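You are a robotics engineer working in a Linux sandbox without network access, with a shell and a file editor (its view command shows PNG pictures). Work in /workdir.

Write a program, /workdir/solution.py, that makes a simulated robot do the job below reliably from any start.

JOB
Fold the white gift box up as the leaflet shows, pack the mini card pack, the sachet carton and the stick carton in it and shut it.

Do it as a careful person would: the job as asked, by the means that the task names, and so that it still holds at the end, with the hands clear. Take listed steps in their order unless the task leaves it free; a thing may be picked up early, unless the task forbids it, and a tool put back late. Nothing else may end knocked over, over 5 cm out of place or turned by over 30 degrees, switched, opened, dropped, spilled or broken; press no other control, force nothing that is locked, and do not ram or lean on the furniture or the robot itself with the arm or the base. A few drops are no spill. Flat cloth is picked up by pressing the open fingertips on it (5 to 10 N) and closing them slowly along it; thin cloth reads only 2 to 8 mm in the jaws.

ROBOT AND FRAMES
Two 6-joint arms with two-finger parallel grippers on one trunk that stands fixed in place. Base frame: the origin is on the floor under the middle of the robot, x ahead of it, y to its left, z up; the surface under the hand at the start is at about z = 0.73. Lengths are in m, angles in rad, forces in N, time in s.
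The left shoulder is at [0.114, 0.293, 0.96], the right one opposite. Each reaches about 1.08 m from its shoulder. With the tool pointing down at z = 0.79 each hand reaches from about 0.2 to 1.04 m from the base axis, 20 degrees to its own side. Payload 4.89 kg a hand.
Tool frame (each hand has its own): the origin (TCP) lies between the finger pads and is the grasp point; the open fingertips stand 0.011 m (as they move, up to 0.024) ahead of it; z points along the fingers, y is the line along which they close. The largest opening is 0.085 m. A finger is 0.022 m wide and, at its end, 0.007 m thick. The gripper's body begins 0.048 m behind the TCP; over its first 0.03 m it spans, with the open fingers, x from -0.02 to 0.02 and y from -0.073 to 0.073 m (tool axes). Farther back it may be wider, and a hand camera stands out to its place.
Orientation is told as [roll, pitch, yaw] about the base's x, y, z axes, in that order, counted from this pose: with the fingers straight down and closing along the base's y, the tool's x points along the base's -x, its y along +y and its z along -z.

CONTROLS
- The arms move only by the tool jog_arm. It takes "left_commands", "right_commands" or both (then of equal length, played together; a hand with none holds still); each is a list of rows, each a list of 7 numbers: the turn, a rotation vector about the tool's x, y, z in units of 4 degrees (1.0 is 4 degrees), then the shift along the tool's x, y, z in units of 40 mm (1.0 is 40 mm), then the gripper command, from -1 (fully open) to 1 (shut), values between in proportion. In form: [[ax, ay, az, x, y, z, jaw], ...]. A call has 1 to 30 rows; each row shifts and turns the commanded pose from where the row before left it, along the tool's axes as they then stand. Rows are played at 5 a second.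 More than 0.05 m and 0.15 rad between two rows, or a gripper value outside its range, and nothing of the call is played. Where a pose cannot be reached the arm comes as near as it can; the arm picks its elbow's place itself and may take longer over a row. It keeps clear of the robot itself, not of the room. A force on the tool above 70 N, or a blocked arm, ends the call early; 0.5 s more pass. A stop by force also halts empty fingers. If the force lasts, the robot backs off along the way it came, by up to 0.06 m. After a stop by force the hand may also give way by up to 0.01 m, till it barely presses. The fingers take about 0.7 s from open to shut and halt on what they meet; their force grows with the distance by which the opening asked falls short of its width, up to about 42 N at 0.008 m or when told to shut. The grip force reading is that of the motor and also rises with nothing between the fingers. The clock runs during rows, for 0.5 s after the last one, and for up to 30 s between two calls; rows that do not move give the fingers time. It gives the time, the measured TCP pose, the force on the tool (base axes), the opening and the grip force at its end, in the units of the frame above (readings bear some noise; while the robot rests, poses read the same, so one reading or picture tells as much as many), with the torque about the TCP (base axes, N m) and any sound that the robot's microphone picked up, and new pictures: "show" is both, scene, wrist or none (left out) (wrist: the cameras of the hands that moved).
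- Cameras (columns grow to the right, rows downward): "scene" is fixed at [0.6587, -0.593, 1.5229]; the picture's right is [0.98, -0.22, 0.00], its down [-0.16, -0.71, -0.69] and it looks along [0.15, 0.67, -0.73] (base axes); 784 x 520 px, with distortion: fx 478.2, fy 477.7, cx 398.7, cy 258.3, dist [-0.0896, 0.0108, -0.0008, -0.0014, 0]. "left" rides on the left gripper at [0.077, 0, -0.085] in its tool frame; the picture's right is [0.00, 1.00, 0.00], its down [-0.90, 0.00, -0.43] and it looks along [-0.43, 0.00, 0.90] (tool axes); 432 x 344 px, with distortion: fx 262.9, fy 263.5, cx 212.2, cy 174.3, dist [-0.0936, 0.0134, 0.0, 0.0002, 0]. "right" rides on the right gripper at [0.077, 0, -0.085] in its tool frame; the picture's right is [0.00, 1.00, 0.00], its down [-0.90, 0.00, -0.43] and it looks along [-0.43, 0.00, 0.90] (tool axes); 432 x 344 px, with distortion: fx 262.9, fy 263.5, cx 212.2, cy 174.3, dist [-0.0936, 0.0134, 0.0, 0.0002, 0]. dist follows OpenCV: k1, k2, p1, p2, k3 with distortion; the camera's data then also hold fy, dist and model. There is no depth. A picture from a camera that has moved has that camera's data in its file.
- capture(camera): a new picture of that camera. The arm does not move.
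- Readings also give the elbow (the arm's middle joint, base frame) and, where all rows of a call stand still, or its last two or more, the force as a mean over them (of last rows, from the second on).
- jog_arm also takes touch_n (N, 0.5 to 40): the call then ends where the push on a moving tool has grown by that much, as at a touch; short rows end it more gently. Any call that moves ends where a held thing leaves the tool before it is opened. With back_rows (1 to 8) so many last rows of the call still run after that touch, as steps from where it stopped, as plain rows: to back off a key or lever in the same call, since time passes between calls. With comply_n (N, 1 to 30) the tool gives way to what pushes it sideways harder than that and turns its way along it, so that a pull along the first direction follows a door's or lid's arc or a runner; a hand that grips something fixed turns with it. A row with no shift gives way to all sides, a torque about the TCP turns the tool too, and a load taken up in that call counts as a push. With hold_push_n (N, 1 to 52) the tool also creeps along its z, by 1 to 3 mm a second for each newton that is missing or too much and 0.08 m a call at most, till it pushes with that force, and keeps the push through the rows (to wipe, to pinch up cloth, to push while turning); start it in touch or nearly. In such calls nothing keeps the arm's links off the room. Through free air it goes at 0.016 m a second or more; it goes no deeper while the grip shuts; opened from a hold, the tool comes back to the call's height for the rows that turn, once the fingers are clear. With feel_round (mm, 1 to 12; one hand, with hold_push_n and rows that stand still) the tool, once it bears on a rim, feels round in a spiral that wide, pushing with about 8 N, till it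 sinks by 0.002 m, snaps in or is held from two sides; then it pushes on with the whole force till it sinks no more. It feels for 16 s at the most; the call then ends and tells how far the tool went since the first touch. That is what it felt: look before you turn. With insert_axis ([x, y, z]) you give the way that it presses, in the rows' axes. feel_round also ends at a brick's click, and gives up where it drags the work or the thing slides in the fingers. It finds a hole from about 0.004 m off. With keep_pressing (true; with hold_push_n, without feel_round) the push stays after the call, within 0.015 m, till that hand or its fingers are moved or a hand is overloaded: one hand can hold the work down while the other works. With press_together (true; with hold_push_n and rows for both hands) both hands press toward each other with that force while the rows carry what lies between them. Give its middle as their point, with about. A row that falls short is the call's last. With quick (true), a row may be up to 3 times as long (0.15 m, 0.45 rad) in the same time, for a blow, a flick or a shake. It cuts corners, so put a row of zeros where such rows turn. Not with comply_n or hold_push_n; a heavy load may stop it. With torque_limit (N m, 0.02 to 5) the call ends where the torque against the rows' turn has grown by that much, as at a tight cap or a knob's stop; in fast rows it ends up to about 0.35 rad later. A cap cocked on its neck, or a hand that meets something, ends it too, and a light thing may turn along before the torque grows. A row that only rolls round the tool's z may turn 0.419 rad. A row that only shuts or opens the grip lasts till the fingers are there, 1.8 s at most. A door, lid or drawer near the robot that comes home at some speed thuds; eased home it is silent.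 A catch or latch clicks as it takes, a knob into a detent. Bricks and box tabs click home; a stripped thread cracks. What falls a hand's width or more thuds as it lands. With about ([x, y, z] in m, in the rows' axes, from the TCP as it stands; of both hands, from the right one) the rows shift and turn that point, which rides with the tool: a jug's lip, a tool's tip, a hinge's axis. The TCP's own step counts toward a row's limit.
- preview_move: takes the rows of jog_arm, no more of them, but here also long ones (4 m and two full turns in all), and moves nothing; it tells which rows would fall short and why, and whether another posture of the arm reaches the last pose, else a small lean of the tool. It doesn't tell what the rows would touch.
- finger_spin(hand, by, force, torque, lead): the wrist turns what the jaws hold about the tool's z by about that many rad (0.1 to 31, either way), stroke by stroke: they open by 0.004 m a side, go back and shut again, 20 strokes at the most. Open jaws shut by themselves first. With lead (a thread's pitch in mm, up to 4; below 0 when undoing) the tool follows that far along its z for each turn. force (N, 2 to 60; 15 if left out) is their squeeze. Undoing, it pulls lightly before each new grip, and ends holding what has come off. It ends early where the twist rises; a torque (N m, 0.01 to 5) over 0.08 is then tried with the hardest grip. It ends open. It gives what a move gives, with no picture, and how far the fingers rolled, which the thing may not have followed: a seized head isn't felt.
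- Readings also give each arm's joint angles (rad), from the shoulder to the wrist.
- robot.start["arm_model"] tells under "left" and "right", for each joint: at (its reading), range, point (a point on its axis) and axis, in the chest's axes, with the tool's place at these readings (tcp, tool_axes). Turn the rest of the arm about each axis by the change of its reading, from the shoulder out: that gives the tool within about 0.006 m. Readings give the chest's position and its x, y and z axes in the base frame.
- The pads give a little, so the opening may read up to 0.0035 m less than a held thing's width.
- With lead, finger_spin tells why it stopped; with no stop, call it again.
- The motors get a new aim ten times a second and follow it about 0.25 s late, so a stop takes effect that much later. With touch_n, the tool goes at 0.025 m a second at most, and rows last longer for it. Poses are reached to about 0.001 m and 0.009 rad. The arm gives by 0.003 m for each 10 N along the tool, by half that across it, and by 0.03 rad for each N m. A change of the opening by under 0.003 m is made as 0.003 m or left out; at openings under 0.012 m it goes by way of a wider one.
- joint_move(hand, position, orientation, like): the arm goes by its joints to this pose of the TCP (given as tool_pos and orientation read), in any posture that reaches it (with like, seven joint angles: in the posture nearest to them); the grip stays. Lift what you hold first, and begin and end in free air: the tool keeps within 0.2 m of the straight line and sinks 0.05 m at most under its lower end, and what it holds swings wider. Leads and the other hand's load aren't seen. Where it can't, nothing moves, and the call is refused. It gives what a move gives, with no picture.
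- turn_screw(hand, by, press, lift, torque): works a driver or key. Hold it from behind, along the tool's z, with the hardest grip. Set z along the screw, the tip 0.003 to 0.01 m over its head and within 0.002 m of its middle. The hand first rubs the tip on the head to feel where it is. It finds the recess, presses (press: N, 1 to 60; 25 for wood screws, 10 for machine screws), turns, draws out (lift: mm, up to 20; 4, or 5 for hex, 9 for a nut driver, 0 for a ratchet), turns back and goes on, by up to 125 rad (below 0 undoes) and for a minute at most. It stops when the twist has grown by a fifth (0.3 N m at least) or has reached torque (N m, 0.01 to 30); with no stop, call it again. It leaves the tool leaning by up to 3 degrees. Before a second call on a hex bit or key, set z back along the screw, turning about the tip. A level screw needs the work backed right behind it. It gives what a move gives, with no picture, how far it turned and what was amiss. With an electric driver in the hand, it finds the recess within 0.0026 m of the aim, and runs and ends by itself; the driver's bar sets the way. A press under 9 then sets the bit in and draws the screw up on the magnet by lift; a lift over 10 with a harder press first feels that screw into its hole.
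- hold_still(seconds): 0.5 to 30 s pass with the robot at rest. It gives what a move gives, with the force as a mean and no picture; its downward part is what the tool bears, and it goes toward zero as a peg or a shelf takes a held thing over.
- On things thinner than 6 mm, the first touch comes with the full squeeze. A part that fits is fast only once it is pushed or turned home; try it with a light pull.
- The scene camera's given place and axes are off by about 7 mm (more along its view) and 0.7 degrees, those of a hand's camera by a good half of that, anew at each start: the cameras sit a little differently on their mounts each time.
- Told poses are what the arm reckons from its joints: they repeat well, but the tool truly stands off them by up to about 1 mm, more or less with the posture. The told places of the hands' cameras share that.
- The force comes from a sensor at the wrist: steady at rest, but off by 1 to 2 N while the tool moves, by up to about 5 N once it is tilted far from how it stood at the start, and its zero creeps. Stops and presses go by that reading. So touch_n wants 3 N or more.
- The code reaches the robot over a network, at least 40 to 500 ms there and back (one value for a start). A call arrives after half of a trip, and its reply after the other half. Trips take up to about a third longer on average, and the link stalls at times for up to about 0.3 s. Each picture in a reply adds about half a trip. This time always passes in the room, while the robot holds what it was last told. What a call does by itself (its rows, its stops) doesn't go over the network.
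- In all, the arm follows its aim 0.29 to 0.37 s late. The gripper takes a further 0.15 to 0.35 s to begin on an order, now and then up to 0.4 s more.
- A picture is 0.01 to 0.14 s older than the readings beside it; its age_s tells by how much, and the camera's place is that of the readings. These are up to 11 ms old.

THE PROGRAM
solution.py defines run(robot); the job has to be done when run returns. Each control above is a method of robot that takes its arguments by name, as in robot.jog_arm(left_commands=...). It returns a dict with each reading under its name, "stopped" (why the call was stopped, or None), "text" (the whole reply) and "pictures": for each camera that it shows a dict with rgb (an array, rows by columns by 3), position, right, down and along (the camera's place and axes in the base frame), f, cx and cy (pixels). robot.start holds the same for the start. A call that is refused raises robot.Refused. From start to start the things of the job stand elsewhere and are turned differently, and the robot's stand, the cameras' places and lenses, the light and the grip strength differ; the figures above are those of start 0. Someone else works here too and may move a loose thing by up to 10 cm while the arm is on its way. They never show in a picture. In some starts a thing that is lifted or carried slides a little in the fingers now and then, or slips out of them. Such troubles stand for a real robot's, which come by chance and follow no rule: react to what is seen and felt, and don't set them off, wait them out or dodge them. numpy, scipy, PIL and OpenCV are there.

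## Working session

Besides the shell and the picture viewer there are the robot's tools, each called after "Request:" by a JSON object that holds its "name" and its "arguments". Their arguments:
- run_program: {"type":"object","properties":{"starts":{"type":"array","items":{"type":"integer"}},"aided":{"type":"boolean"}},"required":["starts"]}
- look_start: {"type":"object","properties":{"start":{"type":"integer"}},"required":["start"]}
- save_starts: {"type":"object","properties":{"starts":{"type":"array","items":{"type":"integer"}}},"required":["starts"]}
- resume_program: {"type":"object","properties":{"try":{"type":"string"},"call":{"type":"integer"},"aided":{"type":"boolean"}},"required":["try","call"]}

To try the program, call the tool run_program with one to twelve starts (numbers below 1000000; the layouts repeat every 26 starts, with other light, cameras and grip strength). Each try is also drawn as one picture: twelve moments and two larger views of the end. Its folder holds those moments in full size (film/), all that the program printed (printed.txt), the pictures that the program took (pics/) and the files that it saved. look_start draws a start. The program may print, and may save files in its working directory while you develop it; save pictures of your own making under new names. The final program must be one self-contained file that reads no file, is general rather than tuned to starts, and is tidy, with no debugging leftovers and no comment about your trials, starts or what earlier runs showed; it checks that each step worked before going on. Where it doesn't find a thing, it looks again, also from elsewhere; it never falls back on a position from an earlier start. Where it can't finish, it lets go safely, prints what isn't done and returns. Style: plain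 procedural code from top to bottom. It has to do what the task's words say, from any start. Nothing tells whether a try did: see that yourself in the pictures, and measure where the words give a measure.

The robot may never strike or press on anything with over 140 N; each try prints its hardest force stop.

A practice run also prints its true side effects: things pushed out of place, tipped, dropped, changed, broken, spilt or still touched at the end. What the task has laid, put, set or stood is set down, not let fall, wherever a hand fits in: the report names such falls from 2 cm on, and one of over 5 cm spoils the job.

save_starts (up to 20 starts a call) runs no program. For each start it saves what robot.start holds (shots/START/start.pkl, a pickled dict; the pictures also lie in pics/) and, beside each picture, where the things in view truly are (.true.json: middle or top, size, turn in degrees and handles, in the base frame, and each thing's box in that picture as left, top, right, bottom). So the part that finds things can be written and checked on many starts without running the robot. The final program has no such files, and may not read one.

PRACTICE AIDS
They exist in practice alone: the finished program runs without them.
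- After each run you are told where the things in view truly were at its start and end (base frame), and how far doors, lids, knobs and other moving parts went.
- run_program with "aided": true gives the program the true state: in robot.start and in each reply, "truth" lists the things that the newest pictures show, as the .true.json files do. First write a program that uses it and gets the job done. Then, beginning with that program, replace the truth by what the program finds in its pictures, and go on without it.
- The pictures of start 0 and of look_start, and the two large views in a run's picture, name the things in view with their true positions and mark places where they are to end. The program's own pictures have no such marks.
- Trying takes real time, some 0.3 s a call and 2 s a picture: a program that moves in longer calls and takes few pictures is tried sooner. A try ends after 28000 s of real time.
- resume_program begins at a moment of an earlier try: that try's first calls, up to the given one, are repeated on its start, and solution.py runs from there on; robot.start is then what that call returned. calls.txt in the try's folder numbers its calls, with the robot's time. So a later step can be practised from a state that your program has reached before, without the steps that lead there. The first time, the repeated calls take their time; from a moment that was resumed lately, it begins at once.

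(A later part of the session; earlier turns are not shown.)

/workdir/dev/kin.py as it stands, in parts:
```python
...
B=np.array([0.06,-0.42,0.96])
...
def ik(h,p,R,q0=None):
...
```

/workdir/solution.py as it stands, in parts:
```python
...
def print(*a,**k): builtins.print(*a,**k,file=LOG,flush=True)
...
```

```bash
cd /workdir
cat > dev/p_move.py <<'E'
import cv2
import numpy as np
from scipy.spatial.transform import Rotation

# Box frame, in mm: origin under the middle of the base, +x toward the side
# that faces the robot, +y toward the lid, +z up from the table.
SIDE_X, EAR_Y, WALL_Y, WALL = 101.5, 78.2, 81.5, 58.2
LID_Y, FLAP_Y, WING_X = 139.7, 292.6, 97.0
EAR, WING, FLAP, STRIP, INNER = 58.8, 45.0, 49.4, 6.9, 54.6
HALF = 1.5
X, Y, Z = np.eye(3)
ARM_BASE = {"left": np.array([60.0, 420.0, 960.0]), "right": np.array([60.0, -420.0, 960.0])}

state = {}


class Unfinished(Exception):
    """A step cannot be completed."""


# ---------------------------------------------------------------- geometry

def turn(axis, degrees):
    return Rotation.from_rotvec(np.asarray(axis, float) * np.radians(degrees)).as_matrix()


def heading(vector):
    return float(np.degrees(np.arctan2(vector[1], vector[0])))


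def unit(degrees):
    return np.array([np.cos(np.radians(degrees)), np.sin(np.radians(degrees)), 0.0])


def wrap(degrees, period=360.0):
    return (degrees + period / 2) % period - period / 2


def attitude(camera=0.0, toward=0.0, lean=0.0):
    """Tool axes: camera on the side `camera`, top leaning by `lean` to the side `toward`."""
    return turn(unit(toward + 90), lean) @ turn(Z, camera) @ np.diag([1.0, -1.0, -1.0])


def box_axes():
    return turn(Z, state["yaw"])


def to_world(point):
    return state["origin"] + np.asarray(point, float) @ box_axes().T


def to_box(point):
    return (np.asarray(point, float) - state["origin"]) @ box_axes()


def shoulder_side(hand):
    return heading(to_box(ARM_BASE[hand]))


def tip_length(opening):
    """How far the fingertips stand ahead of the TCP."""
    return np.sqrt(57.5 ** 2 - (opening / 2 - 5.7) ** 2) - 33.0


def bulge(axes, direction):
    """How far the shut fingertips reach from their middle along a direction."""
    return 11 * abs(axes[:, 0] @ direction) + 6.5 * abs(axes[:, 1] @ direction)


# ---------------------------------------------------------------- motion

def measured(hand):
    reply = state["reply"]
    axes = Rotation.from_euler("xyz", reply[hand + "_orientation"]).as_matrix() @ np.diag([-1.0, 1.0, -1.0])
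    return 1000 * np.array(reply[hand + "_tool_pos"]), axes


def opening(hand):
    return 1000 * state["reply"][hand + "_grip_width"]


def tip(hand):
    place, axes = measured(hand)
    return to_box(place + axes[:, 2] * tip_length(opening(hand)))


def force(hand):
    """Force on the tool in box axes, counted from its last rest in free air."""
    return (np.array(state["reply"][hand + "_force"]) - state[hand + "_zero"]) @ box_axes()


def settle(hand):
    """Take the present pose and force of a free hand as its reference."""
    state[hand] = measured(hand)
    state[hand + "_zero"] = np.array(state["reply"][hand + "_force"])


def at(point, axes, gap=0.0):
    """Waypoint with the middle of the fingertips at a point of the box frame."""
    axes = box_axes() @ axes
    return to_world(point) - axes[:, 2] * tip_length(gap), axes, gap


def shifted(hand, shift, gap=None):
    place, axes = state[hand]
    return place + box_axes() @ np.asarray(shift, float), axes, state[hand + "_gap"] if gap is None else gap


def lean_and_twist(hand, place, axes):
    """Split tool axes into a lean and a twist that never crosses the wrist's end stop."""
    up = -axes[:, 2]
    lean = unit(heading(up) + 90) * np.arccos(np.clip(up[2], -1, 1))
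    twist = heading(Rotation.from_rotvec(-lean).apply(axes[:, 0]))
    inward = ARM_BASE[hand] - place - 242 * up
    offset = np.degrees(np.arcsin(min(1.0, 134 / np.hypot(*inward[:2]))))
    middle = heading(inward) + (offset if hand == "left" else -offset)
    return np.append(lean, middle + wrap(twist - middle)), middle


def plan(hand, waypoints, step):
    """Rows of jog_arm through the waypoints, with the pose after each row."""
    place, axes = state[hand]
    rows, poses = [], []
    for goal, goal_axes, gap in waypoints:
        begin = place
        first, first_middle = lean_and_twist(hand, place, axes)
        last, last_middle = lean_and_twist(hand, goal, goal_axes)
        last[3] += wrap(last_middle - first_middle) - (last_middle - first_middle)
        if Rotation.from_matrix(axes.T @ goal_axes).magnitude() < 0.6:
            last[3] = first[3] + wrap(last[3] - first[3])
        swing = np.linalg.norm(last[:3] - first[:3]) ** 2 + np.radians(last[3] - first[3]) ** 2
        count = max(1, int(np.ceil(max(np.linalg.norm(goal - begin) / step, np.sqrt(swing) / 0.125) - 1e-6)))
        for share in np.arange(1, count + 1) / count:
            mix = first + share * (last - first)
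            new_axes = Rotation.from_rotvec(mix[:3]).as_matrix() @ attitude(mix[3])
            new_place = begin + share * (goal - begin)
            spin = Rotation.from_matrix(axes.T @ new_axes).as_rotvec(degrees=True)
            rows.append([*(spin / 4), *(axes.T @ (new_place - place) / 40), np.clip(1 - gap / 42.5, -1, 1)])
            place, axes = new_place, new_axes
            poses.append((place, axes))
    return [[float(value) for value in row] for row in rows], poses


def move(hand, waypoints, step=45.0, rest=0, **options):
    """Play the waypoints; tells whether the move ran to its end."""
    rows, poses = plan(hand, waypoints, step)
    rows += [[0.0] * 6 + rows[-1][6:]] * rest
    state[hand + "_gap"] = waypoints[-1][2]
    for first in range(0, len(rows), 30):
        state["reply"] = state["robot"].jog_arm(**{hand + "_commands": rows[first:first + 30]}, **options)
        if state["reply"]["stopped"]:
            state[hand] = measured(hand)
            return False
    state[hand] = measured(hand) if "hold_push_n" in options else poses[-1]
    return True


def travel(hand, waypoints, step=45.0):
    """Move through free air and make sure that the hand got there."""
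    done = move(hand, waypoints, step, rest=1)
    place, axes = measured(hand)
    miss = np.linalg.norm(place - waypoints[-1][0])
    askew = np.degrees(Rotation.from_matrix(axes.T @ waypoints[-1][1]).magnitude())
    settle(hand)
    if not done or miss > 8 or askew > 4:
        raise Unfinished(f"the {hand} hand did not reach its place")


def rise(hand, height=130.0):
    """Waypoint straight above the present one."""
    place, axes = state[hand]
    return shifted(hand, Z * max(0.0, height - to_box(place + 24 * axes[:, 2])[2]))


def go_over(hand, point, axes, gap=0.0, height=130.0):
    """Rise, cross over and come down to a point of the box frame."""
    travel(hand, [rise(hand, height), at((point[0], point[1], max(height, point[2])), axes, gap), at(point, axes, gap)])


def pin(hand, x, y, axes, push=22.0):
    """Hold the card down with shut fingertips until the hand is moved again."""
    level = 2 * HALF + bulge(axes, Z)
    go_over(hand, (x, y, level + 5), axes)
    move(hand, [at((x, y, level - 3), axes)], step=4, rest=4, hold_push_n=push, keep_pressing=True)
    if force(hand)[2] < 0.5 * push or abs(tip(hand)[2] - level) > 5:
        raise Unfinished("the card could not be held down")


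def leaning_pin(hand, lean):
    """Tool axes that lean toward the shoulder, camera uppermost and clear of the wrist's stop."""
    side = shoulder_side(hand)
    return attitude(side + 160, side - 10, lean)


def park(hand):
    """Take a hand up and back toward its shoulder, out of the other's way."""
    side = -1 if hand == "left" else 1
    travel(hand, [rise(hand), at((130, side * 260, 200), attitude(shoulder_side(hand)))])

E
cat > dev/p_fold.py <<'E'
# ---------------------------------------------------------------- folding

def flap_path(hinge, outward, length, axes, angles, depth, squeeze=0.0):
    """Fingertip waypoints that turn a flap about a level hinge through the given angles.

    The finger's face bears on the flap's edge, `depth` from its tip, until the flap
    passes the finger's own slope; from there the fingertip bears on the flap's back.
    """
    across = np.cross(outward, Z)
    along = axes[:, 2] - across * (axes[:, 2] @ across)
    along /= np.linalg.norm(along)
    face = np.cross(across, along) * np.sign(np.cross(across, along) @ (Z - outward))
    waypoints = []
    for angle, deep, extra in zip(*np.broadcast_arrays(angles, depth, squeeze)):
        cos, sin = np.cos(np.radians(angle)), np.sin(np.radians(angle))
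        radial, ahead = cos * outward + sin * Z, cos * Z - sin * outward
        edge = hinge + length * radial - HALF * ahead
        if radial @ face < 0:
            point = edge + deep * along + face * (extra - bulge(axes, face))
        else:
            point = edge - deep * radial + ahead * (extra - bulge(axes, ahead))
        waypoints.append(at(point, axes))
    return waypoints


def prise_up(hand, hinge, outward, length, axes):
    """Lift a flap that lies flat on the table by pressing a fingertip against its edge."""
    half = bulge(axes, outward)
    foot = hinge * (1, 1, 0)
    go_over(hand, foot + outward * (length + half + 8) + 6 * Z, axes)
    move(hand, [at(foot + outward * (length + half + 8) - 2 * Z, axes)], step=4)
    if move(hand, [at(foot + outward * (length + half - 8) - 2 * Z, axes)], step=2, touch_n=5):
        raise Unfinished("no edge was felt")
    touch = tip(hand)
    hinge = hinge + outward * ((touch - hinge) @ outward - half - length)
    path = [at(hinge + outward * (length + half - 4) - (HALF + 1.5 - touch[2]) * Z, axes)] * 2
    for angle in np.radians(np.arange(3, 37, 3)):
        radial = np.cos(angle) * outward + np.sin(angle) * Z
        path.append(at(hinge + radial * (length - 4) + outward * half - (HALF - touch[2]) * Z, axes))
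    move(hand, path + [at(hinge + outward * (length + half + 4) + 20 * Z, axes),
                       at(hinge + outward * (length + half + 4) + 1.5 * Z, axes)])
    return hinge


def fold_from_table(hand, hinge, outward, length, axes, goal):
    hinge = prise_up(hand, hinge, outward, length, axes)
    angles = np.append(np.arange(14.0, goal, 6.0), goal)
    depth = np.interp(angles, [14, 45, 85, 130], [0.2 * length, 0.2 * length, 0.28 * length, 0.34 * length])
    move(hand, flap_path(hinge, outward, length, axes, angles, depth, np.interp(angles, [40, 70], [2.5, 1.0])), rest=2)
    note("folded", hand)
    back = np.arange(goal - 15, 30.0, -15.0)
    move(hand, flap_path(hinge, outward, length, axes, back, 0.3 * length))


def fold_from_below(hand, hinge, outward, length, axes, goal):
    angles = np.append(np.arange(0.0, goal, 6.0), goal)
    depth = np.interp(angles, [45, 90], [0.3 * length, 0.3 * length])
    path = flap_path(hinge, outward, length, axes, angles, depth, np.interp(angles, [0, 6], [-6, 1.0]))
    start = to_box(path[0][0] + path[0][1][:, 2] * tip_length(0))
    go_over(hand, start + outward * 35, axes)
    move(hand, path, rest=2)
    note("folded", hand)
    move(hand, flap_path(hinge, outward, length, axes, np.arange(goal - 15, 30.0, -15.0), 0.3 * length))


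def table_side():
    """Direction from the robot into the table, and the one along its edge to the right."""
    return unit(state["table"][0]), unit(state["table"][0] - 90)


def drag_to_edge():
    inward, rightward = table_side()
    goal = state["station"] + 35 * inward
    for _ in range(6):
        way = (goal - state["origin"]) @ box_axes() * (1, 1, 0)
        if np.linalg.norm(way) < 18:
            return
        stroke = way * min(1.55, 240 / np.linalg.norm(way))
        start = 30 * Y - 0.18 * stroke
        go_over("right", start + 9 * Z, attitude(0), 85, height=90)
        move("right", [at(start - 2 * Z, attitude(0), 85)], step=4)
        move("right", [at(start + stroke - 2 * Z, attitude(0), 85)], step=15)
        travel("right", [rise("right", 150)])
        locate()
    raise Unfinished("the blank could not be drawn to the table's edge")


def fold_far_side():
    pin("left", 35, -45, leaning_pin("left", 33))
    fold_from_table("right", np.array([-SIDE_X, 15, HALF]), -X, WALL, attitude(90, 0, 2), 136)
    travel("right", [rise("right")])
    park("left")
    locate()


def slide_box(hand, grip, axes, origin, yaw):
    """With a wall pinched at `grip`, slide the box to a new place on the table."""
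    begin, begin_yaw = state["origin"], state["yaw"]
    path = []
    for share in np.linspace(0.1, 1, 10):
        state["origin"], state["yaw"] = begin + share * (origin - begin), begin_yaw + share * wrap(yaw - begin_yaw)
        path.append(at(grip, axes))
    move(hand, path, step=20, rest=1)


def square_up():
    axes, grip = attitude(90), np.array([-SIDE_X, 20, 38])
    go_over("right", grip - 6 * X, axes, 50)
    move("right", [at(grip, axes, 25), at(grip, axes)], rest=3)
    note("pinched", "right")
    slide_box("right", grip, axes, state["station"], state["table"][0] + 180)
    move("right", [shifted("right", -6 * X, 50)], rest=3)
    travel("right", [rise("right")])
    locate()


def fold_near_side():
    pin("right", -35, 35, attitude(90))
    fold_from_below("left", np.array([SIDE_X, -35, HALF]), X, WALL, attitude(0, 0, 45), 136)
    travel("left", [rise("left")])
    travel("right", [rise("right")])
    locate()


def fold_ear(sx, sy):
    """Sweep an ear in with upright fingers; the side gives way to the push as it goes."""
    axes = attitude(0)
    points = []
    for angle in np.arange(-10.0, 156.0, 11.0):
        cos, sin = np.cos(np.radians(angle)), np.sin(np.radians(angle))
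        radial, ahead = np.array([-sx * sin, sy * cos, 0]), np.array([-sx * cos, -sy * sin, 0])
        sway = np.interp(angle, [-10, 0, 30, 90, 155], [18, 13, 3, 6, 10])
        hinge = np.array([sx * (SIDE_X + sway), sy * EAR_Y, 26])
        points.append(hinge + 38 * radial - ahead * (HALF + bulge(axes, ahead)))
    go_over("right", points[0], axes, height=85)
    move("right", [at(point, axes) for point in points], rest=1)
    note("ear", "right")
    move("right", [at(point, axes) for point in points[:5:-2]] + [at(points[6] + 60 * Z, axes)])


def fold_ears():
    pin("left", 15, -175, leaning_pin("left", 30), 26)
    for sx, sy in ((-1, -1), (-1, 1), (1, 1), (1, -1)):
        fold_ear(sx, sy)
    travel("right", [rise("right")])
    travel("left", [rise("left")])
    locate()

E
cat > dev/harness.py <<'E'
# ---- DEV
import pickle,traceback
np.set_printoptions(precision=1,suppress=True,linewidth=200)
LOG=open('log.txt','w')
def log(*a): print(*a,file=LOG,flush=True)
REF={'':(0,0),'right side':(130.6,0),'left side':(-130.6,0),'lid':(0,216.3),'back wall':(0,110.8),'front wall':(0,-110.7),'lid flap':(0,317.3),'inner wall':(0,-174.9),'right lid wing':(119.5,219.7),'left lid wing':(-119.5,219.7)}
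def things(r):
    t=r.get('truth') or []
    if isinstance(t,dict): t=t['things']
    return {x['name'].replace('white gift box','').strip():x for x in t}
def angles(r): return ' '.join(''.join(w[0] for w in k.split())+':%.0f'%v['now'] for k,v in things(r).items() if 'now' in v and abs(v['now'])>0.9)
def truth_pose(r):
    T=things(r); A=[];B=[]
    if '' not in T: return None
    for k,v in REF.items():
        if k in T and abs(T[k].get('now',0))<1 and T[k]['centre'][2]<0.7325: A.append(v);B.append(T[k]['centre'][:2])
    if len(A)<2: return np.r_[np.array(T['']['centre'][:2])*1000,730],T['']['yaw']
    A=np.array(A,float);B=np.array(B)*1000
    yaw=np.degrees(np.angle(np.sum(((B-B.mean(0))@[1,1j])*np.conj((A-A.mean(0))@[1,1j]))))
    return np.r_[B.mean(0)-turn(Z,yaw)[:2,:2]@A.mean(0),730],yaw
def peek():
    h=state['robot']; return h.jog_arm(left_commands=[[0]*6+[float(np.clip(1-state['left_gap']/42.5,-1,1))]],right_commands=[[0]*6+[float(np.clip(1-state['right_gap']/42.5,-1,1))]],show='both')
def truth_locate():
    r=state['robot'].capture(camera='scene'); p=truth_pose(r); a=angles(r)
    if p is None or VERB>1:
        r=state['robot'].capture(camera='right'); p=truth_pose(r) or p; a+=' | '+angles(r)
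    if p is None: log('no truth'); return
    log('  loc',to_box(p[0])[:2] if 'yaw' in state else p[0],'%.1f'%wrap(p[1]-state.get('yaw',0)),a)
    state['origin'],state['yaw']=p
def note(tag,hand,cam='scene'):
    r=state['reply']; e=(measured(hand)[0]-state[hand][0])@box_axes()
    snd=[l[:60] for l in r['text'].split('\n') if 'sound' in l or 'heard' in l]
    a=''
    if cam and VERB:
        q=state['robot'].capture(camera=hand if VERB==1 and cam=='scene' else cam); a=angles(q)
    log(f"{tag} {hand[0]} t{r['time']:.0f}",tip(hand),'e',e,'F',force(hand),'w%.1f'%opening(hand),a,*snd)
_move=move
def move(hand,waypoints,*a,**k):
    ok=_move(hand,waypoints,*a,**k); r=state['reply']
    snd=[l[:80] for l in r['text'].split('\n') if 'sound' in l or 'heard' in l]
    if snd: log('   ',*snd)
    if not ok: log('   stop',hand[0],tip(hand),'F',force(hand),r['stopped'][:110])
    return ok
EDGES={24:(0,575),1:(-45,622),0:(0,580),20:(-45,615),22:(-45,640)}
def dev_survey():
    truth_locate(); k=min(EDGES,key=lambda s:np.linalg.norm(np.array(POS[s])-state['origin'][:2])); state['table']=EDGES[k]
    inward,rightward=table_side(); s=state['origin']@rightward
    state['station']=inward*(state['table'][1]+65)+rightward*(120 if state['table'][0]==0 else s+20)+730*Z
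POS={24:(792,102),1:(554,-578),0:(771,45),20:(515,-587),22:(756,-331)}
if 'locate' not in globals(): locate=truth_locate
if 'survey' not in globals(): survey=dev_survey
def run(robot):
    state.update(pickle.loads(SAVED) if SAVED else {}); state['robot']=robot; state['reply']=robot.start
    if not SAVED:
        for h in('left','right'): settle(h); state[h+'_gap']=85.
    try:
        for s in STAGES:
            log('==',s,'t%.0f'%state['reply']['time']); globals()[s]()
            r=robot.capture(camera='scene')
            pickle.dump((r['time'],{k:v for k,v in state.items() if k not in('robot','reply')}),open(s+'.pkl','wb'))
    except Exception as e:
        log('FAIL',repr(e),[f'{f.name}:{f.lineno}' for f in traceback.extract_tb(e.__traceback__)][1:])
        for h in('left','right'): log(h,tip(h),'e',(measured(h)[0]-state[h][0])@box_axes(),'F',force(h),'q',np.degrees(state['reply'][h+'_joint angles']).round())
        log(state['reply']['text'][:200].split('\n')[0]); log(angles(peek()))
E
cat > dev/mk <<'E'
#!/usr/bin/env python
"dev/mk stage1,stage2 [run_no after_stage] [v=N]"
import sys,glob,pickle,os
os.chdir('/workdir')
a=[x for x in sys.argv[1:] if '=' not in x]; o=dict(x.split('=') for x in sys.argv[1:] if '=' in x)
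parts=[p for p in('move','see','fold','pack','lid') if os.path.exists(f'dev/p_{p}.py') and p not in o.get('skip','')]
s='\n'.join(open(f'dev/p_{p}.py').read() for p in parts); saved=None
if len(a)>1:
    d=glob.glob(f'runs/{int(a[1]):03d}_*')[0]; t,st=pickle.load(open(f'{d}/{a[2]}.pkl','rb')); saved=pickle.dumps(st)
    c=[l.split() for l in open(d+'/calls.txt')]; n=min(c,key=lambda l:(round(abs(float(l[1])-t),1),l[3]!='capture'))
    print('resume',os.path.basename(d),n)
s+=f"\nVERB={o.get('v',1)}\nSAVED={saved!r}\nSTAGES={a[0].split(',')!r}\n"+open('dev/harness.py').read()
if os.path.exists('dev/extra.py'): s+=open('dev/extra.py').read()
open('solution.py','w').write(s); compile(s,'s','exec')
E
chmod +x dev/mk; dev/mk survey,drag_to_edge,fold_far_side,square_up,fold_near_side,fold_ears
python - <<'E'
import sys; sys.path.insert(0,'/workdir/dev')
from kin import *
exec(open('/workdir/dev/p_move.py').read())
for h in('left','right'):
  for p in([500,-500,750.],[650,-100,750.]):
    p=np.array(p); _,mid=lean_and_twist(h,p,attitude(0))
    print(h,mid,np.degrees(ik(h,p/1000,attitude(mid))[0][5]), np.degrees(ik(h,p/1000,attitude(mid+160,mid,35))[0][5]))
E
```

```text
left 123.1103390756038 4.6516721013064165e-15 160.0
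left 148.41875521525753 2.957344311614291e-15 160.00000000000003
right 152.25958539260014 -1.2944734002176665e-14 -160.0
right -163.04196888022568 -9.639922835239827e-15 -160.00000000000003
```

Request:
{"name": "run_program", "arguments": {"starts": [1], "aided": true}}

```text
start 1: the program ran to its end; ended at 3 s after 3 calls; force stops 0; side effects: none; picture: runs/016_start1/film.png
truly, at the start (base frame, m): white gift box middle [0.554, -0.578, 0.731], turned 133.0 degrees; mini card pack middle [0.801, -0.339, 0.742], turned 2.0 degrees; white gift box inside top [0.553, -0.579, 0.733], turned 133.0 degrees; sachet carton middle [0.798, -0.259, 0.742], turned 1.0 degrees; stick carton middle [0.803, -0.406, 0.742], turned 3.0 degrees; white gift box back wall middle [0.473, -0.654, 0.731], turned to -0.0 degrees (shut 90.0, open 0.0); white gift box right back ear middle [0.386, -0.556, 0.731], turned to 0.0 degrees (shut 90.0, open 0.0); white gift box right side middle [0.464, -0.483, 0.731], turned to 0.0 degrees (shut 90.0, open 0.0); white gift box lid middle [0.397, -0.726, 0.731], turned to 0.0 degrees (shut 90.0, open 0.0); white gift box left back ear middle [0.565, -0.746, 0.731], turned to 0.0 degrees (shut 90.0, open 0.0); white gift box right lid wing middle [0.312, -0.641, 0.731], turned to 0.0 degrees (shut 90.0, open 0.0); white gift box left side middle [0.644, -0.673, 0.731], turned to 0.0 degrees (shut 90.0, open 0.0); white gift box front wall middle [0.635, -0.502, 0.731], turned to -0.0 degrees (shut 90.0, open 0.0); white gift box left lid wing middle [0.476, -0.815, 0.731], turned to 0.0 degrees (shut 90.0, open 0.0); white gift box right front ear middle [0.543, -0.409, 0.731], turned to -0.0 degrees (shut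 90.0, open 0.0); white gift box wall top middle [0.658, -0.479, 0.731], turned to -0.0 degrees (shut 90.0, open 0.0)
truly, at the end (base frame, m): white gift box middle [0.554, -0.578, 0.731], turned 133.0 degrees; mini card pack middle [0.801, -0.339, 0.742], turned 2.0 degrees; white gift box inside top [0.553, -0.579, 0.733], turned 133.0 degrees; sachet carton middle [0.798, -0.259, 0.742], turned 1.0 degrees; stick carton middle [0.803, -0.406, 0.742], turned 3.0 degrees; white gift box back wall middle [0.473, -0.654, 0.731], turned to -0.0 degrees (shut 90.0, open 0.0); white gift box right back ear middle [0.386, -0.556, 0.731], turned to 0.0 degrees (shut 90.0, open 0.0); white gift box right side middle [0.464, -0.483, 0.731], turned to 0.0 degrees (shut 90.0, open 0.0); white gift box lid middle [0.397, -0.726, 0.731], turned to 0.0 degrees (shut 90.0, open 0.0); white gift box left back ear middle [0.565, -0.746, 0.731], turned to 0.0 degrees (shut 90.0, open 0.0); white gift box right lid wing middle [0.312, -0.641, 0.731], turned to 0.0 degrees (shut 90.0, open 0.0); white gift box left side middle [0.644, -0.673, 0.731], turned to 0.0 degrees (shut 90.0, open 0.0); white gift box front wall middle [0.635, -0.502, 0.731], turned to -0.0 degrees (shut 90.0, open 0.0); white gift box left lid wing middle [0.476, -0.815, 0.731], turned to 0.0 degrees (shut 90.0, open 0.0); white gift box right front ear middle [0.543, -0.409, 0.731], turned to -0.0 degrees (shut 90.0, open 0.0); white gift box wall top middle [0.658, -0.479, 0.731], turned to -0.0 degrees (shut 90.0, open 0.0)
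truly, parts that move: white gift box back wall turns from 90 (shut) to 0 (open) degrees: -0 at the start, -0 to -0 on the way, -0 at the end; white gift box right back ear turns from 90 (shut) to 0 (open) degrees: 0 at the start, 0 to 0 on the way, 0 at the end; white gift box right side turns from 90 (shut) to 0 (open) degrees: 0 at the start, 0 to 0 on the way, 0 at the end; white gift box lid turns from 90 (shut) to 0 (open) degrees: 0 at the start, 0 to 0 on the way, 0 at the end; white gift box left back ear turns from 90 (shut) to 0 (open) degrees: 0 at the start, 0 to 0 on the way, 0 at the end; white gift box right lid wing turns from 90 (shut) to 0 (open) degrees: 0 at the start, 0 to 0 on the way, 0 at the end; white gift box left side turns from 90 (shut) to 0 (open) degrees: 0 at the start, 0 to 0 on the way, 0 at the end; white gift box front wall turns from 90 (shut) to 0 (open) degrees: -0 at the start, -0 to -0 on the way, -0 at the end
```

```bash
cd /workdir; dev/last
```

```text
== survey t0
 loc [554.1 -577.8 730.] 133.3 
FAIL KeyError('time') []
left [424.4 -280.5 314.3] e [0. 0. 0.] F [0. 0. 0.] q [39. 19. 0. 80. 99. 90. 39.]
right [27.6 81.8 296.2] e [0. 0. 0.] F [0. 0. 0.] q [-42. -5. 0. 111. 105. 90. -42.]
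time: 0.0
```

```bash
cd /workdir; python - <<'E'
s=open('dev/harness.py').read()
s=s.replace("            r=robot.capture(camera='scene')\n","            r=state['reply']\n")
open('dev/harness.py','w').write(s)
s=open('dev/mk').read()
s=s.replace("l[3]!='capture'","l[3]=='capture'")
open('dev/mk','w').write(s)
E
dev/mk survey,drag_to_edge,fold_far_side,square_up,fold_near_side,fold_ears; cat runs/016*/calls.txt
```

```text
1 0.2 s capture
2 0.6 s capture
3 1.9 s jog_arm
```

Request:
{"name": "run_program", "arguments": {"starts": [1], "aided": true}}

```text
start 1: the program ran to its end; ended at 11 s after 6 calls; force stops 0; side effects: none; picture: runs/017_start1/film.png
truly, at the start (base frame, m): white gift box middle [0.554, -0.578, 0.731], turned 133.0 degrees; mini card pack middle [0.801, -0.339, 0.742], turned 2.0 degrees; white gift box inside top [0.553, -0.579, 0.733], turned 133.0 degrees; sachet carton middle [0.798, -0.259, 0.742], turned 1.0 degrees; stick carton middle [0.803, -0.406, 0.742], turned 3.0 degrees; white gift box back wall middle [0.473, -0.654, 0.731], turned to -0.0 degrees (shut 90.0, open 0.0); white gift box right back ear middle [0.386, -0.556, 0.731], turned to 0.0 degrees (shut 90.0, open 0.0); white gift box right side middle [0.464, -0.483, 0.731], turned to 0.0 degrees (shut 90.0, open 0.0); white gift box lid middle [0.397, -0.726, 0.731], turned to 0.0 degrees (shut 90.0, open 0.0); white gift box left back ear middle [0.565, -0.746, 0.731], turned to 0.0 degrees (shut 90.0, open 0.0); white gift box right lid wing middle [0.312, -0.641, 0.731], turned to 0.0 degrees (shut 90.0, open 0.0); white gift box left side middle [0.644, -0.673, 0.731], turned to 0.0 degrees (shut 90.0, open 0.0); white gift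 box front wall middle [0.635, -0.502, 0.731], turned to -0.0 degrees (shut 90.0, open 0.0); white gift box left lid wing middle [0.476, -0.815, 0.731], turned to 0.0 degrees (shut 90.0, open 0.0); white gift box right front ear middle [0.543, -0.409, 0.731], turned to -0.0 degrees (shut 90.0, open 0.0); white gift box wall top middle [0.658, -0.479, 0.731], turned to -0.0 degrees (shut 90.0, open 0.0)
truly, at the end (base frame, m): white gift box middle [0.48, -0.525, 0.731], turned 137.0 degrees; mini card pack middle [0.801, -0.339, 0.742], turned 2.0 degrees; white gift box inside top [0.478, -0.527, 0.733], turned 137.0 degrees; sachet carton middle [0.798, -0.259, 0.742], turned 1.0 degrees; stick carton middle [0.803, -0.406, 0.742], turned 3.0 degrees; white gift box back wall middle [0.403, -0.606, 0.732], turned to 0.0 degrees (shut 90.0, open 0.0); white gift box right side middle [0.385, -0.436, 0.732], turned to 0.3 degrees (shut 90.0, open 0.0); white gift box right back ear middle [0.311, -0.514, 0.732], turned to 0.3 degrees (shut 90.0, open 0.0); white gift box left side middle [0.574, -0.615, 0.732], turned to 0.3 degrees (shut 90.0, open 0.0); white gift box front wall middle [0.556, -0.445, 0.731], turned to -0.0 degrees (shut 90.0, open 0.0); white gift box left back ear middle [0.5, -0.693, 0.732], turned to 0.2 degrees (shut 90.0, open 0.0); white gift box lid middle [0.331, -0.682, 0.732], turned to -0.0 degrees (shut 90.0, open 0.0); white gift box wall top middle [0.578, -0.421, 0.732], turned to 0.0 degrees (shut 90.0, open 0.0); white gift box right front ear middle [0.459, -0.357, 0.732], turned to 0.1 degrees (shut 90.0, open 0.0); white gift box left front ear middle [0.648, -0.537, 0.732], turned to 0.0 degrees (shut 90.0, open 0.0); white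 gift box right lid wing middle [0.242, -0.603, 0.732], turned to 0.1 degrees (shut 90.0, open 0.0)
truly, parts that move: white gift box back wall turns from 90 (shut) to 0 (open) degrees: -0 at the start, -0 to -0 on the way, 0 at the end; white gift box right back ear turns from 90 (shut) to 0 (open) degrees: 0 at the start, 0 to 0.3 on the way, 0.3 at the end; white gift box right side turns from 90 (shut) to 0 (open) degrees: 0 at the start, 0 to 0.3 on the way, 0.3 at the end; white gift box lid turns from 90 (shut) to 0 (open) degrees: 0 at the start, 0 to 0 on the way, -0 at the end; white gift box left back ear turns from 90 (shut) to 0 (open) degrees: 0 at the start, 0 to 0.2 on the way, 0.2 at the end; white gift box right lid wing turns from 90 (shut) to 0 (open) degrees: 0 at the start, 0 to 0.1 on the way, 0.1 at the end; white gift box left side turns from 90 (shut) to 0 (open) degrees: 0 at the start, 0 to 0.3 on the way, 0.3 at the end; white gift box front wall turns from 90 (shut) to 0 (open) degrees: -0 at the start, -0 to -0 on the way, -0 at the end
```

```bash
cd /workdir; dev/last
```

```text
== survey t0
 loc [554.1 -577.8 730.] 133.3 
== drag_to_edge t0
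 stop r [98.3 58.3 91.1] F [0.1 0.1 -1.] stopped in row 3 (right hand): the held thing left the tool; the commanded pose is now the measured one
FAIL Unfinished('the right hand did not reach its place') ['drag_to_edge:283', 'travel:166']
left [424.1 -280.5 314.2] e [-0.4 0.1 -0.1] F [-0.6 -0. -0.2] q [39. 19. 0. 80. 99. 90. 39.]
right [98.3 58.3 91.1] e [0. 0. 0.] F [0. 0. 0.] q [-37. 5. 0. 137. 142. 90. 10.]
time: 9.0
```

```bash
cd /workdir; python - <<'E'
s=open('dev/p_move.py').read()
s=s.replace("import cv2\n","import re\n\nimport cv2\n")
s=s.replace("poses.append((place, axes))","poses.append((place, axes, gap))")
a=s.index("def move("); b=s.index("def travel(")
s=s[:a]+'''def move(hand, waypoints, step=45.0, rest=0, carrying=False, **options):
    """Play the waypoints; tells whether the move ran to its end."""
    rows, poses = plan(hand, waypoints, step)
    rows += [[0.0] * 6 + rows[-1][6:]] * rest
    state[hand + "_gap"] = waypoints[-1][2]
    for first in range(0, len(rows), 30):
        state["reply"] = state["robot"].jog_arm(**{hand + "_commands": rows[first:first + 30]}, **options)
        why = state["reply"]["stopped"]
        if why:
            state[hand] = measured(hand)
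            row = re.search(r"row (\\d+)", why)
            if "left the tool" in why and not carrying:
                done = first + (int(row.group(1)) - 1 if row else 0)
                return move(hand, poses[min(done, len(poses) - 1):], step * 1.01, rest, **options)
            return False
    state[hand] = measured(hand) if "hold_push_n" in options else poses[-1][:2]
    return True


'''+s[b:]
open('dev/p_move.py','w').write(s)
E
dev/mk survey,drag_to_edge,fold_far_side,square_up,fold_near_side,fold_ears
```

```text
(no output)
```

Request:
{"name": "run_program", "arguments": {"starts": [1], "aided": true}}

```text
start 1: the program ran to its end; ended at 50 s after 19 calls; force stops 0; side effects: none; picture: runs/018_start1/film.png
truly, at the start (base frame, m): white gift box middle [0.554, -0.578, 0.731], turned 133.0 degrees; mini card pack middle [0.801, -0.339, 0.742], turned 2.0 degrees; white gift box inside top [0.553, -0.579, 0.733], turned 133.0 degrees; sachet carton middle [0.798, -0.259, 0.742], turned 1.0 degrees; stick carton middle [0.803, -0.406, 0.742], turned 3.0 degrees; white gift box back wall middle [0.473, -0.654, 0.731], turned to -0.0 degrees (shut 90.0, open 0.0); white gift box right back ear middle [0.386, -0.556, 0.731], turned to 0.0 degrees (shut 90.0, open 0.0); white gift box right side middle [0.464, -0.483, 0.731], turned to 0.0 degrees (shut 90.0, open 0.0); white gift box lid middle [0.397, -0.726, 0.731], turned to 0.0 degrees (shut 90.0, open 0.0); white gift box left back ear middle [0.565, -0.746, 0.731], turned to 0.0 degrees (shut 90.0, open 0.0); white gift box right lid wing middle [0.312, -0.641, 0.731], turned to 0.0 degrees (shut 90.0, open 0.0); white gift box left side middle [0.644, -0.673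, 0.731], turned to 0.0 degrees (shut 90.0, open 0.0); white gift box front wall middle [0.635, -0.502, 0.731], turned to -0.0 degrees (shut 90.0, open 0.0); white gift box left lid wing middle [0.476, -0.815, 0.731], turned to 0.0 degrees (shut 90.0, open 0.0); white gift box right front ear middle [0.543, -0.409, 0.731], turned to -0.0 degrees (shut 90.0, open 0.0); white gift box wall top middle [0.658, -0.479, 0.731], turned to -0.0 degrees (shut 90.0, open 0.0)
truly, at the end (base frame, m): white gift box middle [0.478, -0.529, 0.731], turned 136.0 degrees; mini card pack middle [0.801, -0.339, 0.742], turned 2.0 degrees; white gift box inside top [0.477, -0.53, 0.733], turned 136.0 degrees; sachet carton middle [0.798, -0.259, 0.742], turned 1.0 degrees; stick carton middle [0.803, -0.406, 0.742], turned 3.0 degrees; white gift box left side middle [0.559, -0.605, 0.759], turned to 71.4 degrees (shut 90.0, open 0.0); white gift box left back ear middle [0.485, -0.683, 0.759], turned to -0.5 degrees (shut 90.0, open 0.0); white gift box left front ear middle [0.633, -0.527, 0.759], turned to -0.6 degrees (shut 90.0, open 0.0); white gift box back wall middle [0.402, -0.609, 0.732], turned to 0.0 degrees (shut 90.0, open 0.0); box leaflet middle [0.754, -0.831, 0.863], turned -126.0 degrees; white gift box front wall middle [0.554, -0.449, 0.732], turned to 0.0 degrees (shut 90.0, open 0.0); white gift box right front ear middle [0.458, -0.361, 0.732], turned to 0.0 degrees (shut 90.0, open 0.0); white gift box left lid wing middle [0.413, -0.77, 0.732], turned to 0.0 degrees (shut 90.0, open 0.0); white gift box inner wall middle [0.599, -0.402, 0.732], turned to 0.0 degrees (shut 90.0, open 0.0); white gift box wall top middle [0.577, -0.425, 0.732], turned to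 0.0 degrees (shut 90.0, open 0.0); white gift box lid middle [0.329, -0.686, 0.732], turned to -0.1 degrees (shut 90.0, open 0.0)
truly, parts that move: white gift box back wall turns from 90 (shut) to 0 (open) degrees: -0 at the start, -0 to 0.1 on the way, 0 at the end; white gift box right back ear turns from 90 (shut) to 0 (open) degrees: 0 at the start, 0 to 0.3 on the way, 0.3 at the end; white gift box right side turns from 90 (shut) to 0 (open) degrees: 0 at the start, 0 to 0.4 on the way, 0.4 at the end; white gift box lid turns from 90 (shut) to 0 (open) degrees: 0 at the start, -0.1 to 0 on the way, -0.1 at the end; white gift box left back ear turns from 90 (shut) to 0 (open) degrees: 0 at the start, -0.5 to 0.2 on the way, -0.5 at the end; white gift box right lid wing turns from 90 (shut) to 0 (open) degrees: 0 at the start, 0 to 0.1 on the way, 0.1 at the end; white gift box left side turns from 90 (shut) to 0 (open) degrees: 0 at the start, 0 to 134.5 on the way, 71.4 at the end; white gift box front wall turns from 90 (shut) to 0 (open) degrees: -0 at the start, -0 to -0 on the way, 0 at the end
```

```bash
cd /workdir; dev/last
```

```text
== survey t0
 loc [554.1 -577.8 730.] 133.3 
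== drag_to_edge t0
 loc [91.2 19.5] 3.8 
== fold_far_side t10
 stop r [-169.9 15.3 0.1] F [0.4 -0.7 3.3] stopped in row 5 (right hand): the force on the tool changed by as much as was asked; the commanded pose now l
folded r t37 [-83.7 14.4 30.6] e [-2.7 -0.6 -1.3] F [-1.8 0.2 3.3] w0.0 ls:134
FAIL Unfinished('the left hand did not reach its place') ['fold_far_side:299', 'park:205', 'travel:173']
left [128. -258.3 186.4] e [0. 0. 0.] F [0. 0. 0.] q [44. 52. 0. 43. 95. 90. -22.]
right [-165.1 14.9 126.3] e [-0.1 -0.1 0.] F [0. 0.1 0.2] q [-37. 20. 0. 108. 129. 90. -84.]
time: 47.5
ls:71
```

```bash
cd /workdir; python - <<'E'
s=open('dev/p_move.py').read()
a=s.index("def park(")
s=s[:a]+'''def park(hand):
    """Take a hand up and aside, out of the other's way."""
    place = (250, -220, 150) if hand == "left" else (-40, 220, 200)
    travel(hand, [rise(hand), at(place, attitude(shoulder_side(hand)))])

'''
open('dev/p_move.py','w').write(s)
E
dev/mk fold_far_side,square_up,fold_near_side,fold_ears 18 drag_to_edge
```

```text
resume 018_start1 ['6', '10.5', 's', 'jog_arm']
```

Request:
{"name": "resume_program", "arguments": {"try": "018_start1", "call": 6, "aided": true}}

```text
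start 1: the program ran to its end; ended at 49 s after 12 calls; force stops 0; side effects: none; picture: runs/019_start1/film.png
truly, at the start (base frame, m): white gift box middle [0.554, -0.578, 0.731], turned 133.0 degrees; mini card pack middle [0.801, -0.339, 0.742], turned 2.0 degrees; white gift box inside top [0.553, -0.579, 0.733], turned 133.0 degrees; sachet carton middle [0.798, -0.259, 0.742], turned 1.0 degrees; stick carton middle [0.803, -0.406, 0.742], turned 3.0 degrees; white gift box back wall middle [0.473, -0.654, 0.731], turned to -0.0 degrees (shut 90.0, open 0.0); white gift box right back ear middle [0.386, -0.556, 0.731], turned to 0.0 degrees (shut 90.0, open 0.0); white gift box right side middle [0.464, -0.483, 0.731], turned to 0.0 degrees (shut 90.0, open 0.0); white gift box lid middle [0.397, -0.726, 0.731], turned to 0.0 degrees (shut 90.0, open 0.0); white gift box left back ear middle [0.565, -0.746, 0.731], turned to 0.0 degrees (shut 90.0, open 0.0); white gift box right lid wing middle [0.312, -0.641, 0.731], turned to 0.0 degrees (shut 90.0, open 0.0); white gift box left side middle [0.644, -0.673, 0.731], turned to 0.0 degrees (shut 90.0, open 0.0); white gift box front wall middle [0.635, -0.502, 0.731], turned to -0.0 degrees (shut 90.0, open 0.0); white gift box left lid wing middle [0.476, -0.815, 0.731], turned to 0.0 degrees (shut 90.0, open 0.0); white gift box right front ear middle [0.543, -0.409, 0.731], turned to -0.0 degrees (shut 90.0, open 0.0); white gift box wall top middle [0.658, -0.479, 0.731], turned to -0.0 degrees (shut 90.0, open 0.0)
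truly, at the end (base frame, m): white gift box middle [0.479, -0.529, 0.731], turned 137.0 degrees; mini card pack middle [0.801, -0.339, 0.742], turned 2.0 degrees; white gift box inside top [0.478, -0.53, 0.733], turned 137.0 degrees; sachet carton middle [0.798, -0.259, 0.742], turned 1.0 degrees; stick carton middle [0.803, -0.406, 0.742], turned 3.0 degrees; white gift box left side middle [0.575, -0.619, 0.732], turned to 0.0 degrees (shut 90.0, open 0.0); white gift box left back ear middle [0.501, -0.697, 0.732], turned to 0.2 degrees (shut 90.0, open 0.0); white gift box left front ear middle [0.648, -0.54, 0.732], turned to 0.1 degrees (shut 90.0, open 0.0); white gift box right front ear middle [0.458, -0.361, 0.732], turned to 0.0 degrees (shut 90.0, open 0.0); white gift box back wall middle [0.404, -0.61, 0.731], turned to -0.0 degrees (shut 90.0, open 0.0); box leaflet middle [0.754, -0.831, 0.863], turned -126.0 degrees; white gift box front wall middle [0.555, -0.448, 0.732], turned to 0.0 degrees (shut 90.0, open 0.0); white gift box left lid wing middle [0.416, -0.771, 0.732], turned to 0.1 degrees (shut 90.0, open 0.0); white gift box wall top middle [0.577, -0.425, 0.732], turned to 0.0 degrees (shut 90.0, open 0.0); white gift box inner wall middle [0.599, -0.401, 0.732], turned to 0.0 degrees (shut 90.0, open 0.0); white gift box right side middle [0.384, -0.44, 0.732], turned to 0.4 degrees (shut 90.0, open 0.0)
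truly, parts that move: white gift box back wall turns from 90 (shut) to 0 (open) degrees: -0 at the start, -0 to -0 on the way, -0 at the end; white gift box right back ear turns from 90 (shut) to 0 (open) degrees: 0 at the start, 0 to 0.3 on the way, 0.3 at the end; white gift box right side turns from 90 (shut) to 0 (open) degrees: 0 at the start, 0 to 0.4 on the way, 0.4 at the end; white gift box lid turns from 90 (shut) to 0 (open) degrees: 0 at the start, 0 to 0 on the way, -0 at the end; white gift box left back ear turns from 90 (shut) to 0 (open) degrees: 0 at the start, 0 to 0.2 on the way, 0.2 at the end; white gift box right lid wing turns from 90 (shut) to 0 (open) degrees: 0 at the start, 0 to 0.1 on the way, 0.1 at the end; white gift box left side turns from 90 (shut) to 0 (open) degrees: 0 at the start, 0 to 0.3 on the way, 0 at the end; white gift box front wall turns from 90 (shut) to 0 (open) degrees: -0 at the start, -0 to -0 on the way, 0 at the end
```

```bash
cd /workdir; dev/last
```

```text
== fold_far_side t10
 stop r [-173.3 15.8 -0.] F [1.5 1.4 4.3] stopped in row 3 (right hand): the force on the tool changed by as much as was asked; the commanded pose now l
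folded r t35 [-85.5 14.4 29.8] e [-0.9 -0.6 -2.1] F [-0.9 0.4 0.1] w0.0 
FAIL Unfinished('the left hand did not reach its place') ['fold_far_side:299', 'park:205', 'travel:173']
left [248.9 -218.8 137.] e [0. 0. 0.] F [0. 0. 0.] q [47. 37. 0. 78. 115. 90. -19.]
right [-168.3 14.8 125.8] e [-0.6 -0. -1.1] F [0.7 0.1 0.2] q [-37. 20. 0. 108. 130. 90. -84.]
time: 46.7
```

```bash
cd /workdir; python - <<'E'
s=open('dev/p_move.py').read()
a=s.index("def travel("); b=s.index("def rise(")
s=s[:a]+'''def travel(hand, waypoints, step=45.0):
    """Move through free air and make sure that the hand got there."""
    for allowed in (2.5, 5.0):
        done = move(hand, waypoints, step, rest=1)
        settle(hand)
        waypoints = waypoints[-1:]
        place, axes = state[hand]
        askew = np.degrees(Rotation.from_matrix(axes.T @ waypoints[0][1]).magnitude())
        if not done:
            break
        if np.linalg.norm(place - waypoints[0][0]) < allowed and askew < allowed / 1.5:
            return
    raise Unfinished(f"the {hand} hand did not reach its place")


'''+s[b:]
s=s.replace('''    travel(hand, [rise(hand, height), at((point[0], point[1], max(height, point[2])), axes, gap), at(point, axes, gap)])
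''','''    travel(hand, [rise(hand, height), at((point[0], point[1], max(height, point[2])), axes, gap), at(point, axes, gap)])


def unpin(hand):
    """Lift a pressing hand off the card."""
    move(hand, [shifted(hand, -35 * state[hand][1][:, 2] @ box_axes())], rest=1)
    settle(hand)
''')
open('dev/p_move.py','w').write(s)
s=open('dev/p_fold.py').read()
a=s.index("def prise_up("); b=s.index("def fold_from_table(")
s=s[:a]+'''def prise_up(hand, hinge, outward, length, axes):
    """Lift a flap that lies flat on the table by pressing a fingertip against its edge."""
    half = bulge(axes, outward)
    foot = hinge * (1, 1, 0)
    go_over(hand, foot + outward * (length + half + 7) + 5 * Z, axes)
    move(hand, [at(foot + outward * (length + half + 7) - 2.5 * Z, axes)], step=4, rest=1)
    radius = length - 3
    for _ in range(5):
        move(hand, [at(foot + outward * (radius + half) - 2.5 * Z, axes)], step=3, rest=1)
        push = force(hand) @ outward
        note("edge", hand, None)
        if push > 7:
            break
        radius -= 2.5 if push < 3.5 else 1.5
    else:
        raise Unfinished("no edge was felt")
    radius += (push - 10) / 2.8
    floor = tip(hand)[2]
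    path = []
    for angle in np.radians(np.arange(2, 37, 3)):
        radial = np.cos(angle) * outward + np.sin(angle) * Z
        path.append(at(foot + radial * radius + outward * half - 1.0 * Z, axes))
    move(hand, path, rest=0)
    note("prised", hand)
    move(hand, [at(foot + outward * (radius + half + 8) + 20 * Z, axes), at(foot + outward * (radius + half + 8) + 2 * Z, axes)])
    return hinge + outward * (radius + 4 - length)


'''+s[b:]
s=s.replace('''    travel("right", [rise("right")])
    park("left")''','''    travel("right", [rise("right")])
    unpin("left")
    park("left")''')
s=s.replace('''    travel("left", [rise("left")])
    travel("right", [rise("right")])''','''    travel("left", [rise("left")])
    unpin("right")
    travel("right", [rise("right")])''')
s=s.replace('''    travel("right", [rise("right")])
    travel("left", [rise("left")])''','''    travel("right", [rise("right")])
    unpin("left")
    travel("left", [rise("left")])''')
open('dev/p_fold.py','w').write(s)
E
dev/mk fold_far_side,square_up,fold_near_side,fold_ears 18 drag_to_edge
```

```text
resume 018_start1 ['6', '10.5', 's', 'jog_arm']
```

Request:
{"name": "resume_program", "arguments": {"try": "018_start1", "call": 6, "aided": true}}

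```text
start 1: the program ran to its end; ended at 74 s after 27 calls; force stops 0; side effects: gift box is still touched; picture: runs/020_start1/film.png
truly, at the start (base frame, m): white gift box middle [0.554, -0.578, 0.731], turned 133.0 degrees; mini card pack middle [0.801, -0.339, 0.742], turned 2.0 degrees; white gift box inside top [0.553, -0.579, 0.733], turned 133.0 degrees; sachet carton middle [0.798, -0.259, 0.742], turned 1.0 degrees; stick carton middle [0.803, -0.406, 0.742], turned 3.0 degrees; white gift box back wall middle [0.473, -0.654, 0.731], turned to -0.0 degrees (shut 90.0, open 0.0); white gift box right back ear middle [0.386, -0.556, 0.731], turned to 0.0 degrees (shut 90.0, open 0.0); white gift box right side middle [0.464, -0.483, 0.731], turned to 0.0 degrees (shut 90.0, open 0.0); white gift box lid middle [0.397, -0.726, 0.731], turned to 0.0 degrees (shut 90.0, open 0.0); white gift box left back ear middle [0.565, -0.746, 0.731], turned to 0.0 degrees (shut 90.0, open 0.0); white gift box right lid wing middle [0.312, -0.641, 0.731], turned to 0.0 degrees (shut 90.0, open 0.0); white gift box left side middle [0.644, -0.673, 0.731], turned to 0.0 degrees (shut 90.0, open 0.0); white gift box front wall middle [0.635, -0.502, 0.731], turned to -0.0 degrees (shut 90.0, open 0.0); white gift box left lid wing middle [0.476, -0.815, 0.731], turned to 0.0 degrees (shut 90.0, open 0.0); white gift box right front ear middle [0.543, -0.409, 0.731], turned to -0.0 degrees (shut 90.0, open 0.0); white gift box wall top middle [0.658, -0.479, 0.731], turned to -0.0 degrees (shut 90.0, open 0.0)
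truly, at the end (base frame, m): white gift box middle [0.46, -0.513, 0.731], turned 135.0 degrees; mini card pack middle [0.801, -0.339, 0.742], turned 2.0 degrees; white gift box inside top [0.459, -0.514, 0.733], turned 135.0 degrees; sachet carton middle [0.798, -0.259, 0.742], turned 1.0 degrees; stick carton middle [0.803, -0.406, 0.742], turned 3.0 degrees; white gift box left side middle [0.539, -0.591, 0.759], turned to 72.4 degrees (shut 90.0, open 0.0); white gift box back wall middle [0.382, -0.592, 0.731], turned to 0.1 degrees (shut 90.0, open 0.0); white gift box left back ear middle [0.463, -0.668, 0.759], turned to -1.1 degrees (shut 90.0, open 0.0); white gift box front wall middle [0.538, -0.434, 0.732], turned to 0.0 degrees (shut 90.0, open 0.0); white gift box left front ear middle [0.615, -0.515, 0.759], turned to -1.1 degrees (shut 90.0, open 0.0); white gift box right side middle [0.367, -0.421, 0.732], turned to 0.4 degrees (shut 90.0, open 0.0); white gift box right front ear middle [0.443, -0.345, 0.732], turned to 0.0 degrees (shut 90.0, open 0.0); white gift box right back ear middle [0.292, -0.498, 0.732], turned to 0.3 degrees (shut 90.0, open 0.0); white gift box wall top middle [0.561, -0.411, 0.732], turned to 0.0 degrees (shut 90.0, open 0.0); white gift box lid middle [0.308, -0.667, 0.732], turned to -0.1 degrees (shut 90.0, open 0.0); white gift box left lid wing middle [0.391, -0.753, 0.732], turned to 0.1 degrees (shut 90.0, open 0.0)
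truly, parts that move: white gift box back wall turns from 90 (shut) to 0 (open) degrees: -0 at the start, -0 to 0.1 on the way, 0.1 at the end; white gift box right back ear turns from 90 (shut) to 0 (open) degrees: 0 at the start, 0 to 0.3 on the way, 0.3 at the end; white gift box right side turns from 90 (shut) to 0 (open) degrees: 0 at the start, 0 to 0.4 on the way, 0.4 at the end; white gift box lid turns from 90 (shut) to 0 (open) degrees: 0 at the start, -0.1 to 0 on the way, -0.1 at the end; white gift box left back ear turns from 90 (shut) to 0 (open) degrees: 0 at the start, -2.9 to 0.2 on the way, -1.1 at the end; white gift box right lid wing turns from 90 (shut) to 0 (open) degrees: 0 at the start, 0 to 0.1 on the way, 0.1 at the end; white gift box left side turns from 90 (shut) to 0 (open) degrees: 0 at the start, 0 to 136.1 on the way, 72.4 at the end; white gift box front wall turns from 90 (shut) to 0 (open) degrees: -0 at the start, -0 to -0 on the way, 0 at the end
```

```bash
cd /workdir; dev/last
```

```text
== fold_far_side t10
edge r t26 [-168.6 15.5 0.5] e [-5. 0.5 3.] F [-12.8 0.4 2.2] w0.0 
prised r t29 [-158.3 15.9 32.6] e [-4. 0.9 1.4] F [-10.6 2.6 1.2] w0.0 ls:34
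folded r t37 [-80.5 14.6 32.5] e [-1. -0.4 0.6] F [-2. 0.5 4.5] w0.0 ls:136 lbe:-3 lfe:-3
 loc [-3.5 1.9] -0.5 ls:72 lbe:-1 lfe:-1
== square_up t50
pinched r t55 [-101.9 20.8 38.4] e [-0.4 0.8 0.5] F [-0.1 -0.8 2.3] w2.7 ls:90 lbe:-1 lfe:-1
 loc [-1. 0.7] 0.3 ls:72 lbe:-1 lfe:-1
== fold_near_side t63
FAIL Unfinished('the left hand did not reach its place') ['fold_near_side:346', 'fold_from_below:286', 'go_over:188', 'travel:177']
left [196.8 -46.8 120.9] e [0. 0. 0.] F [0. 0. 0.] q [63. 44. 0. 92. 176. 102. 13.]
right [-35. 34.9 2.4] e [-0.2 0.1 0.] F [4.5 0.5 19.6] q [-38. 20. 0. 136. 157. 90. -83.]
time: 72.5
ls:72 lbe:-1 lfe:-1
```

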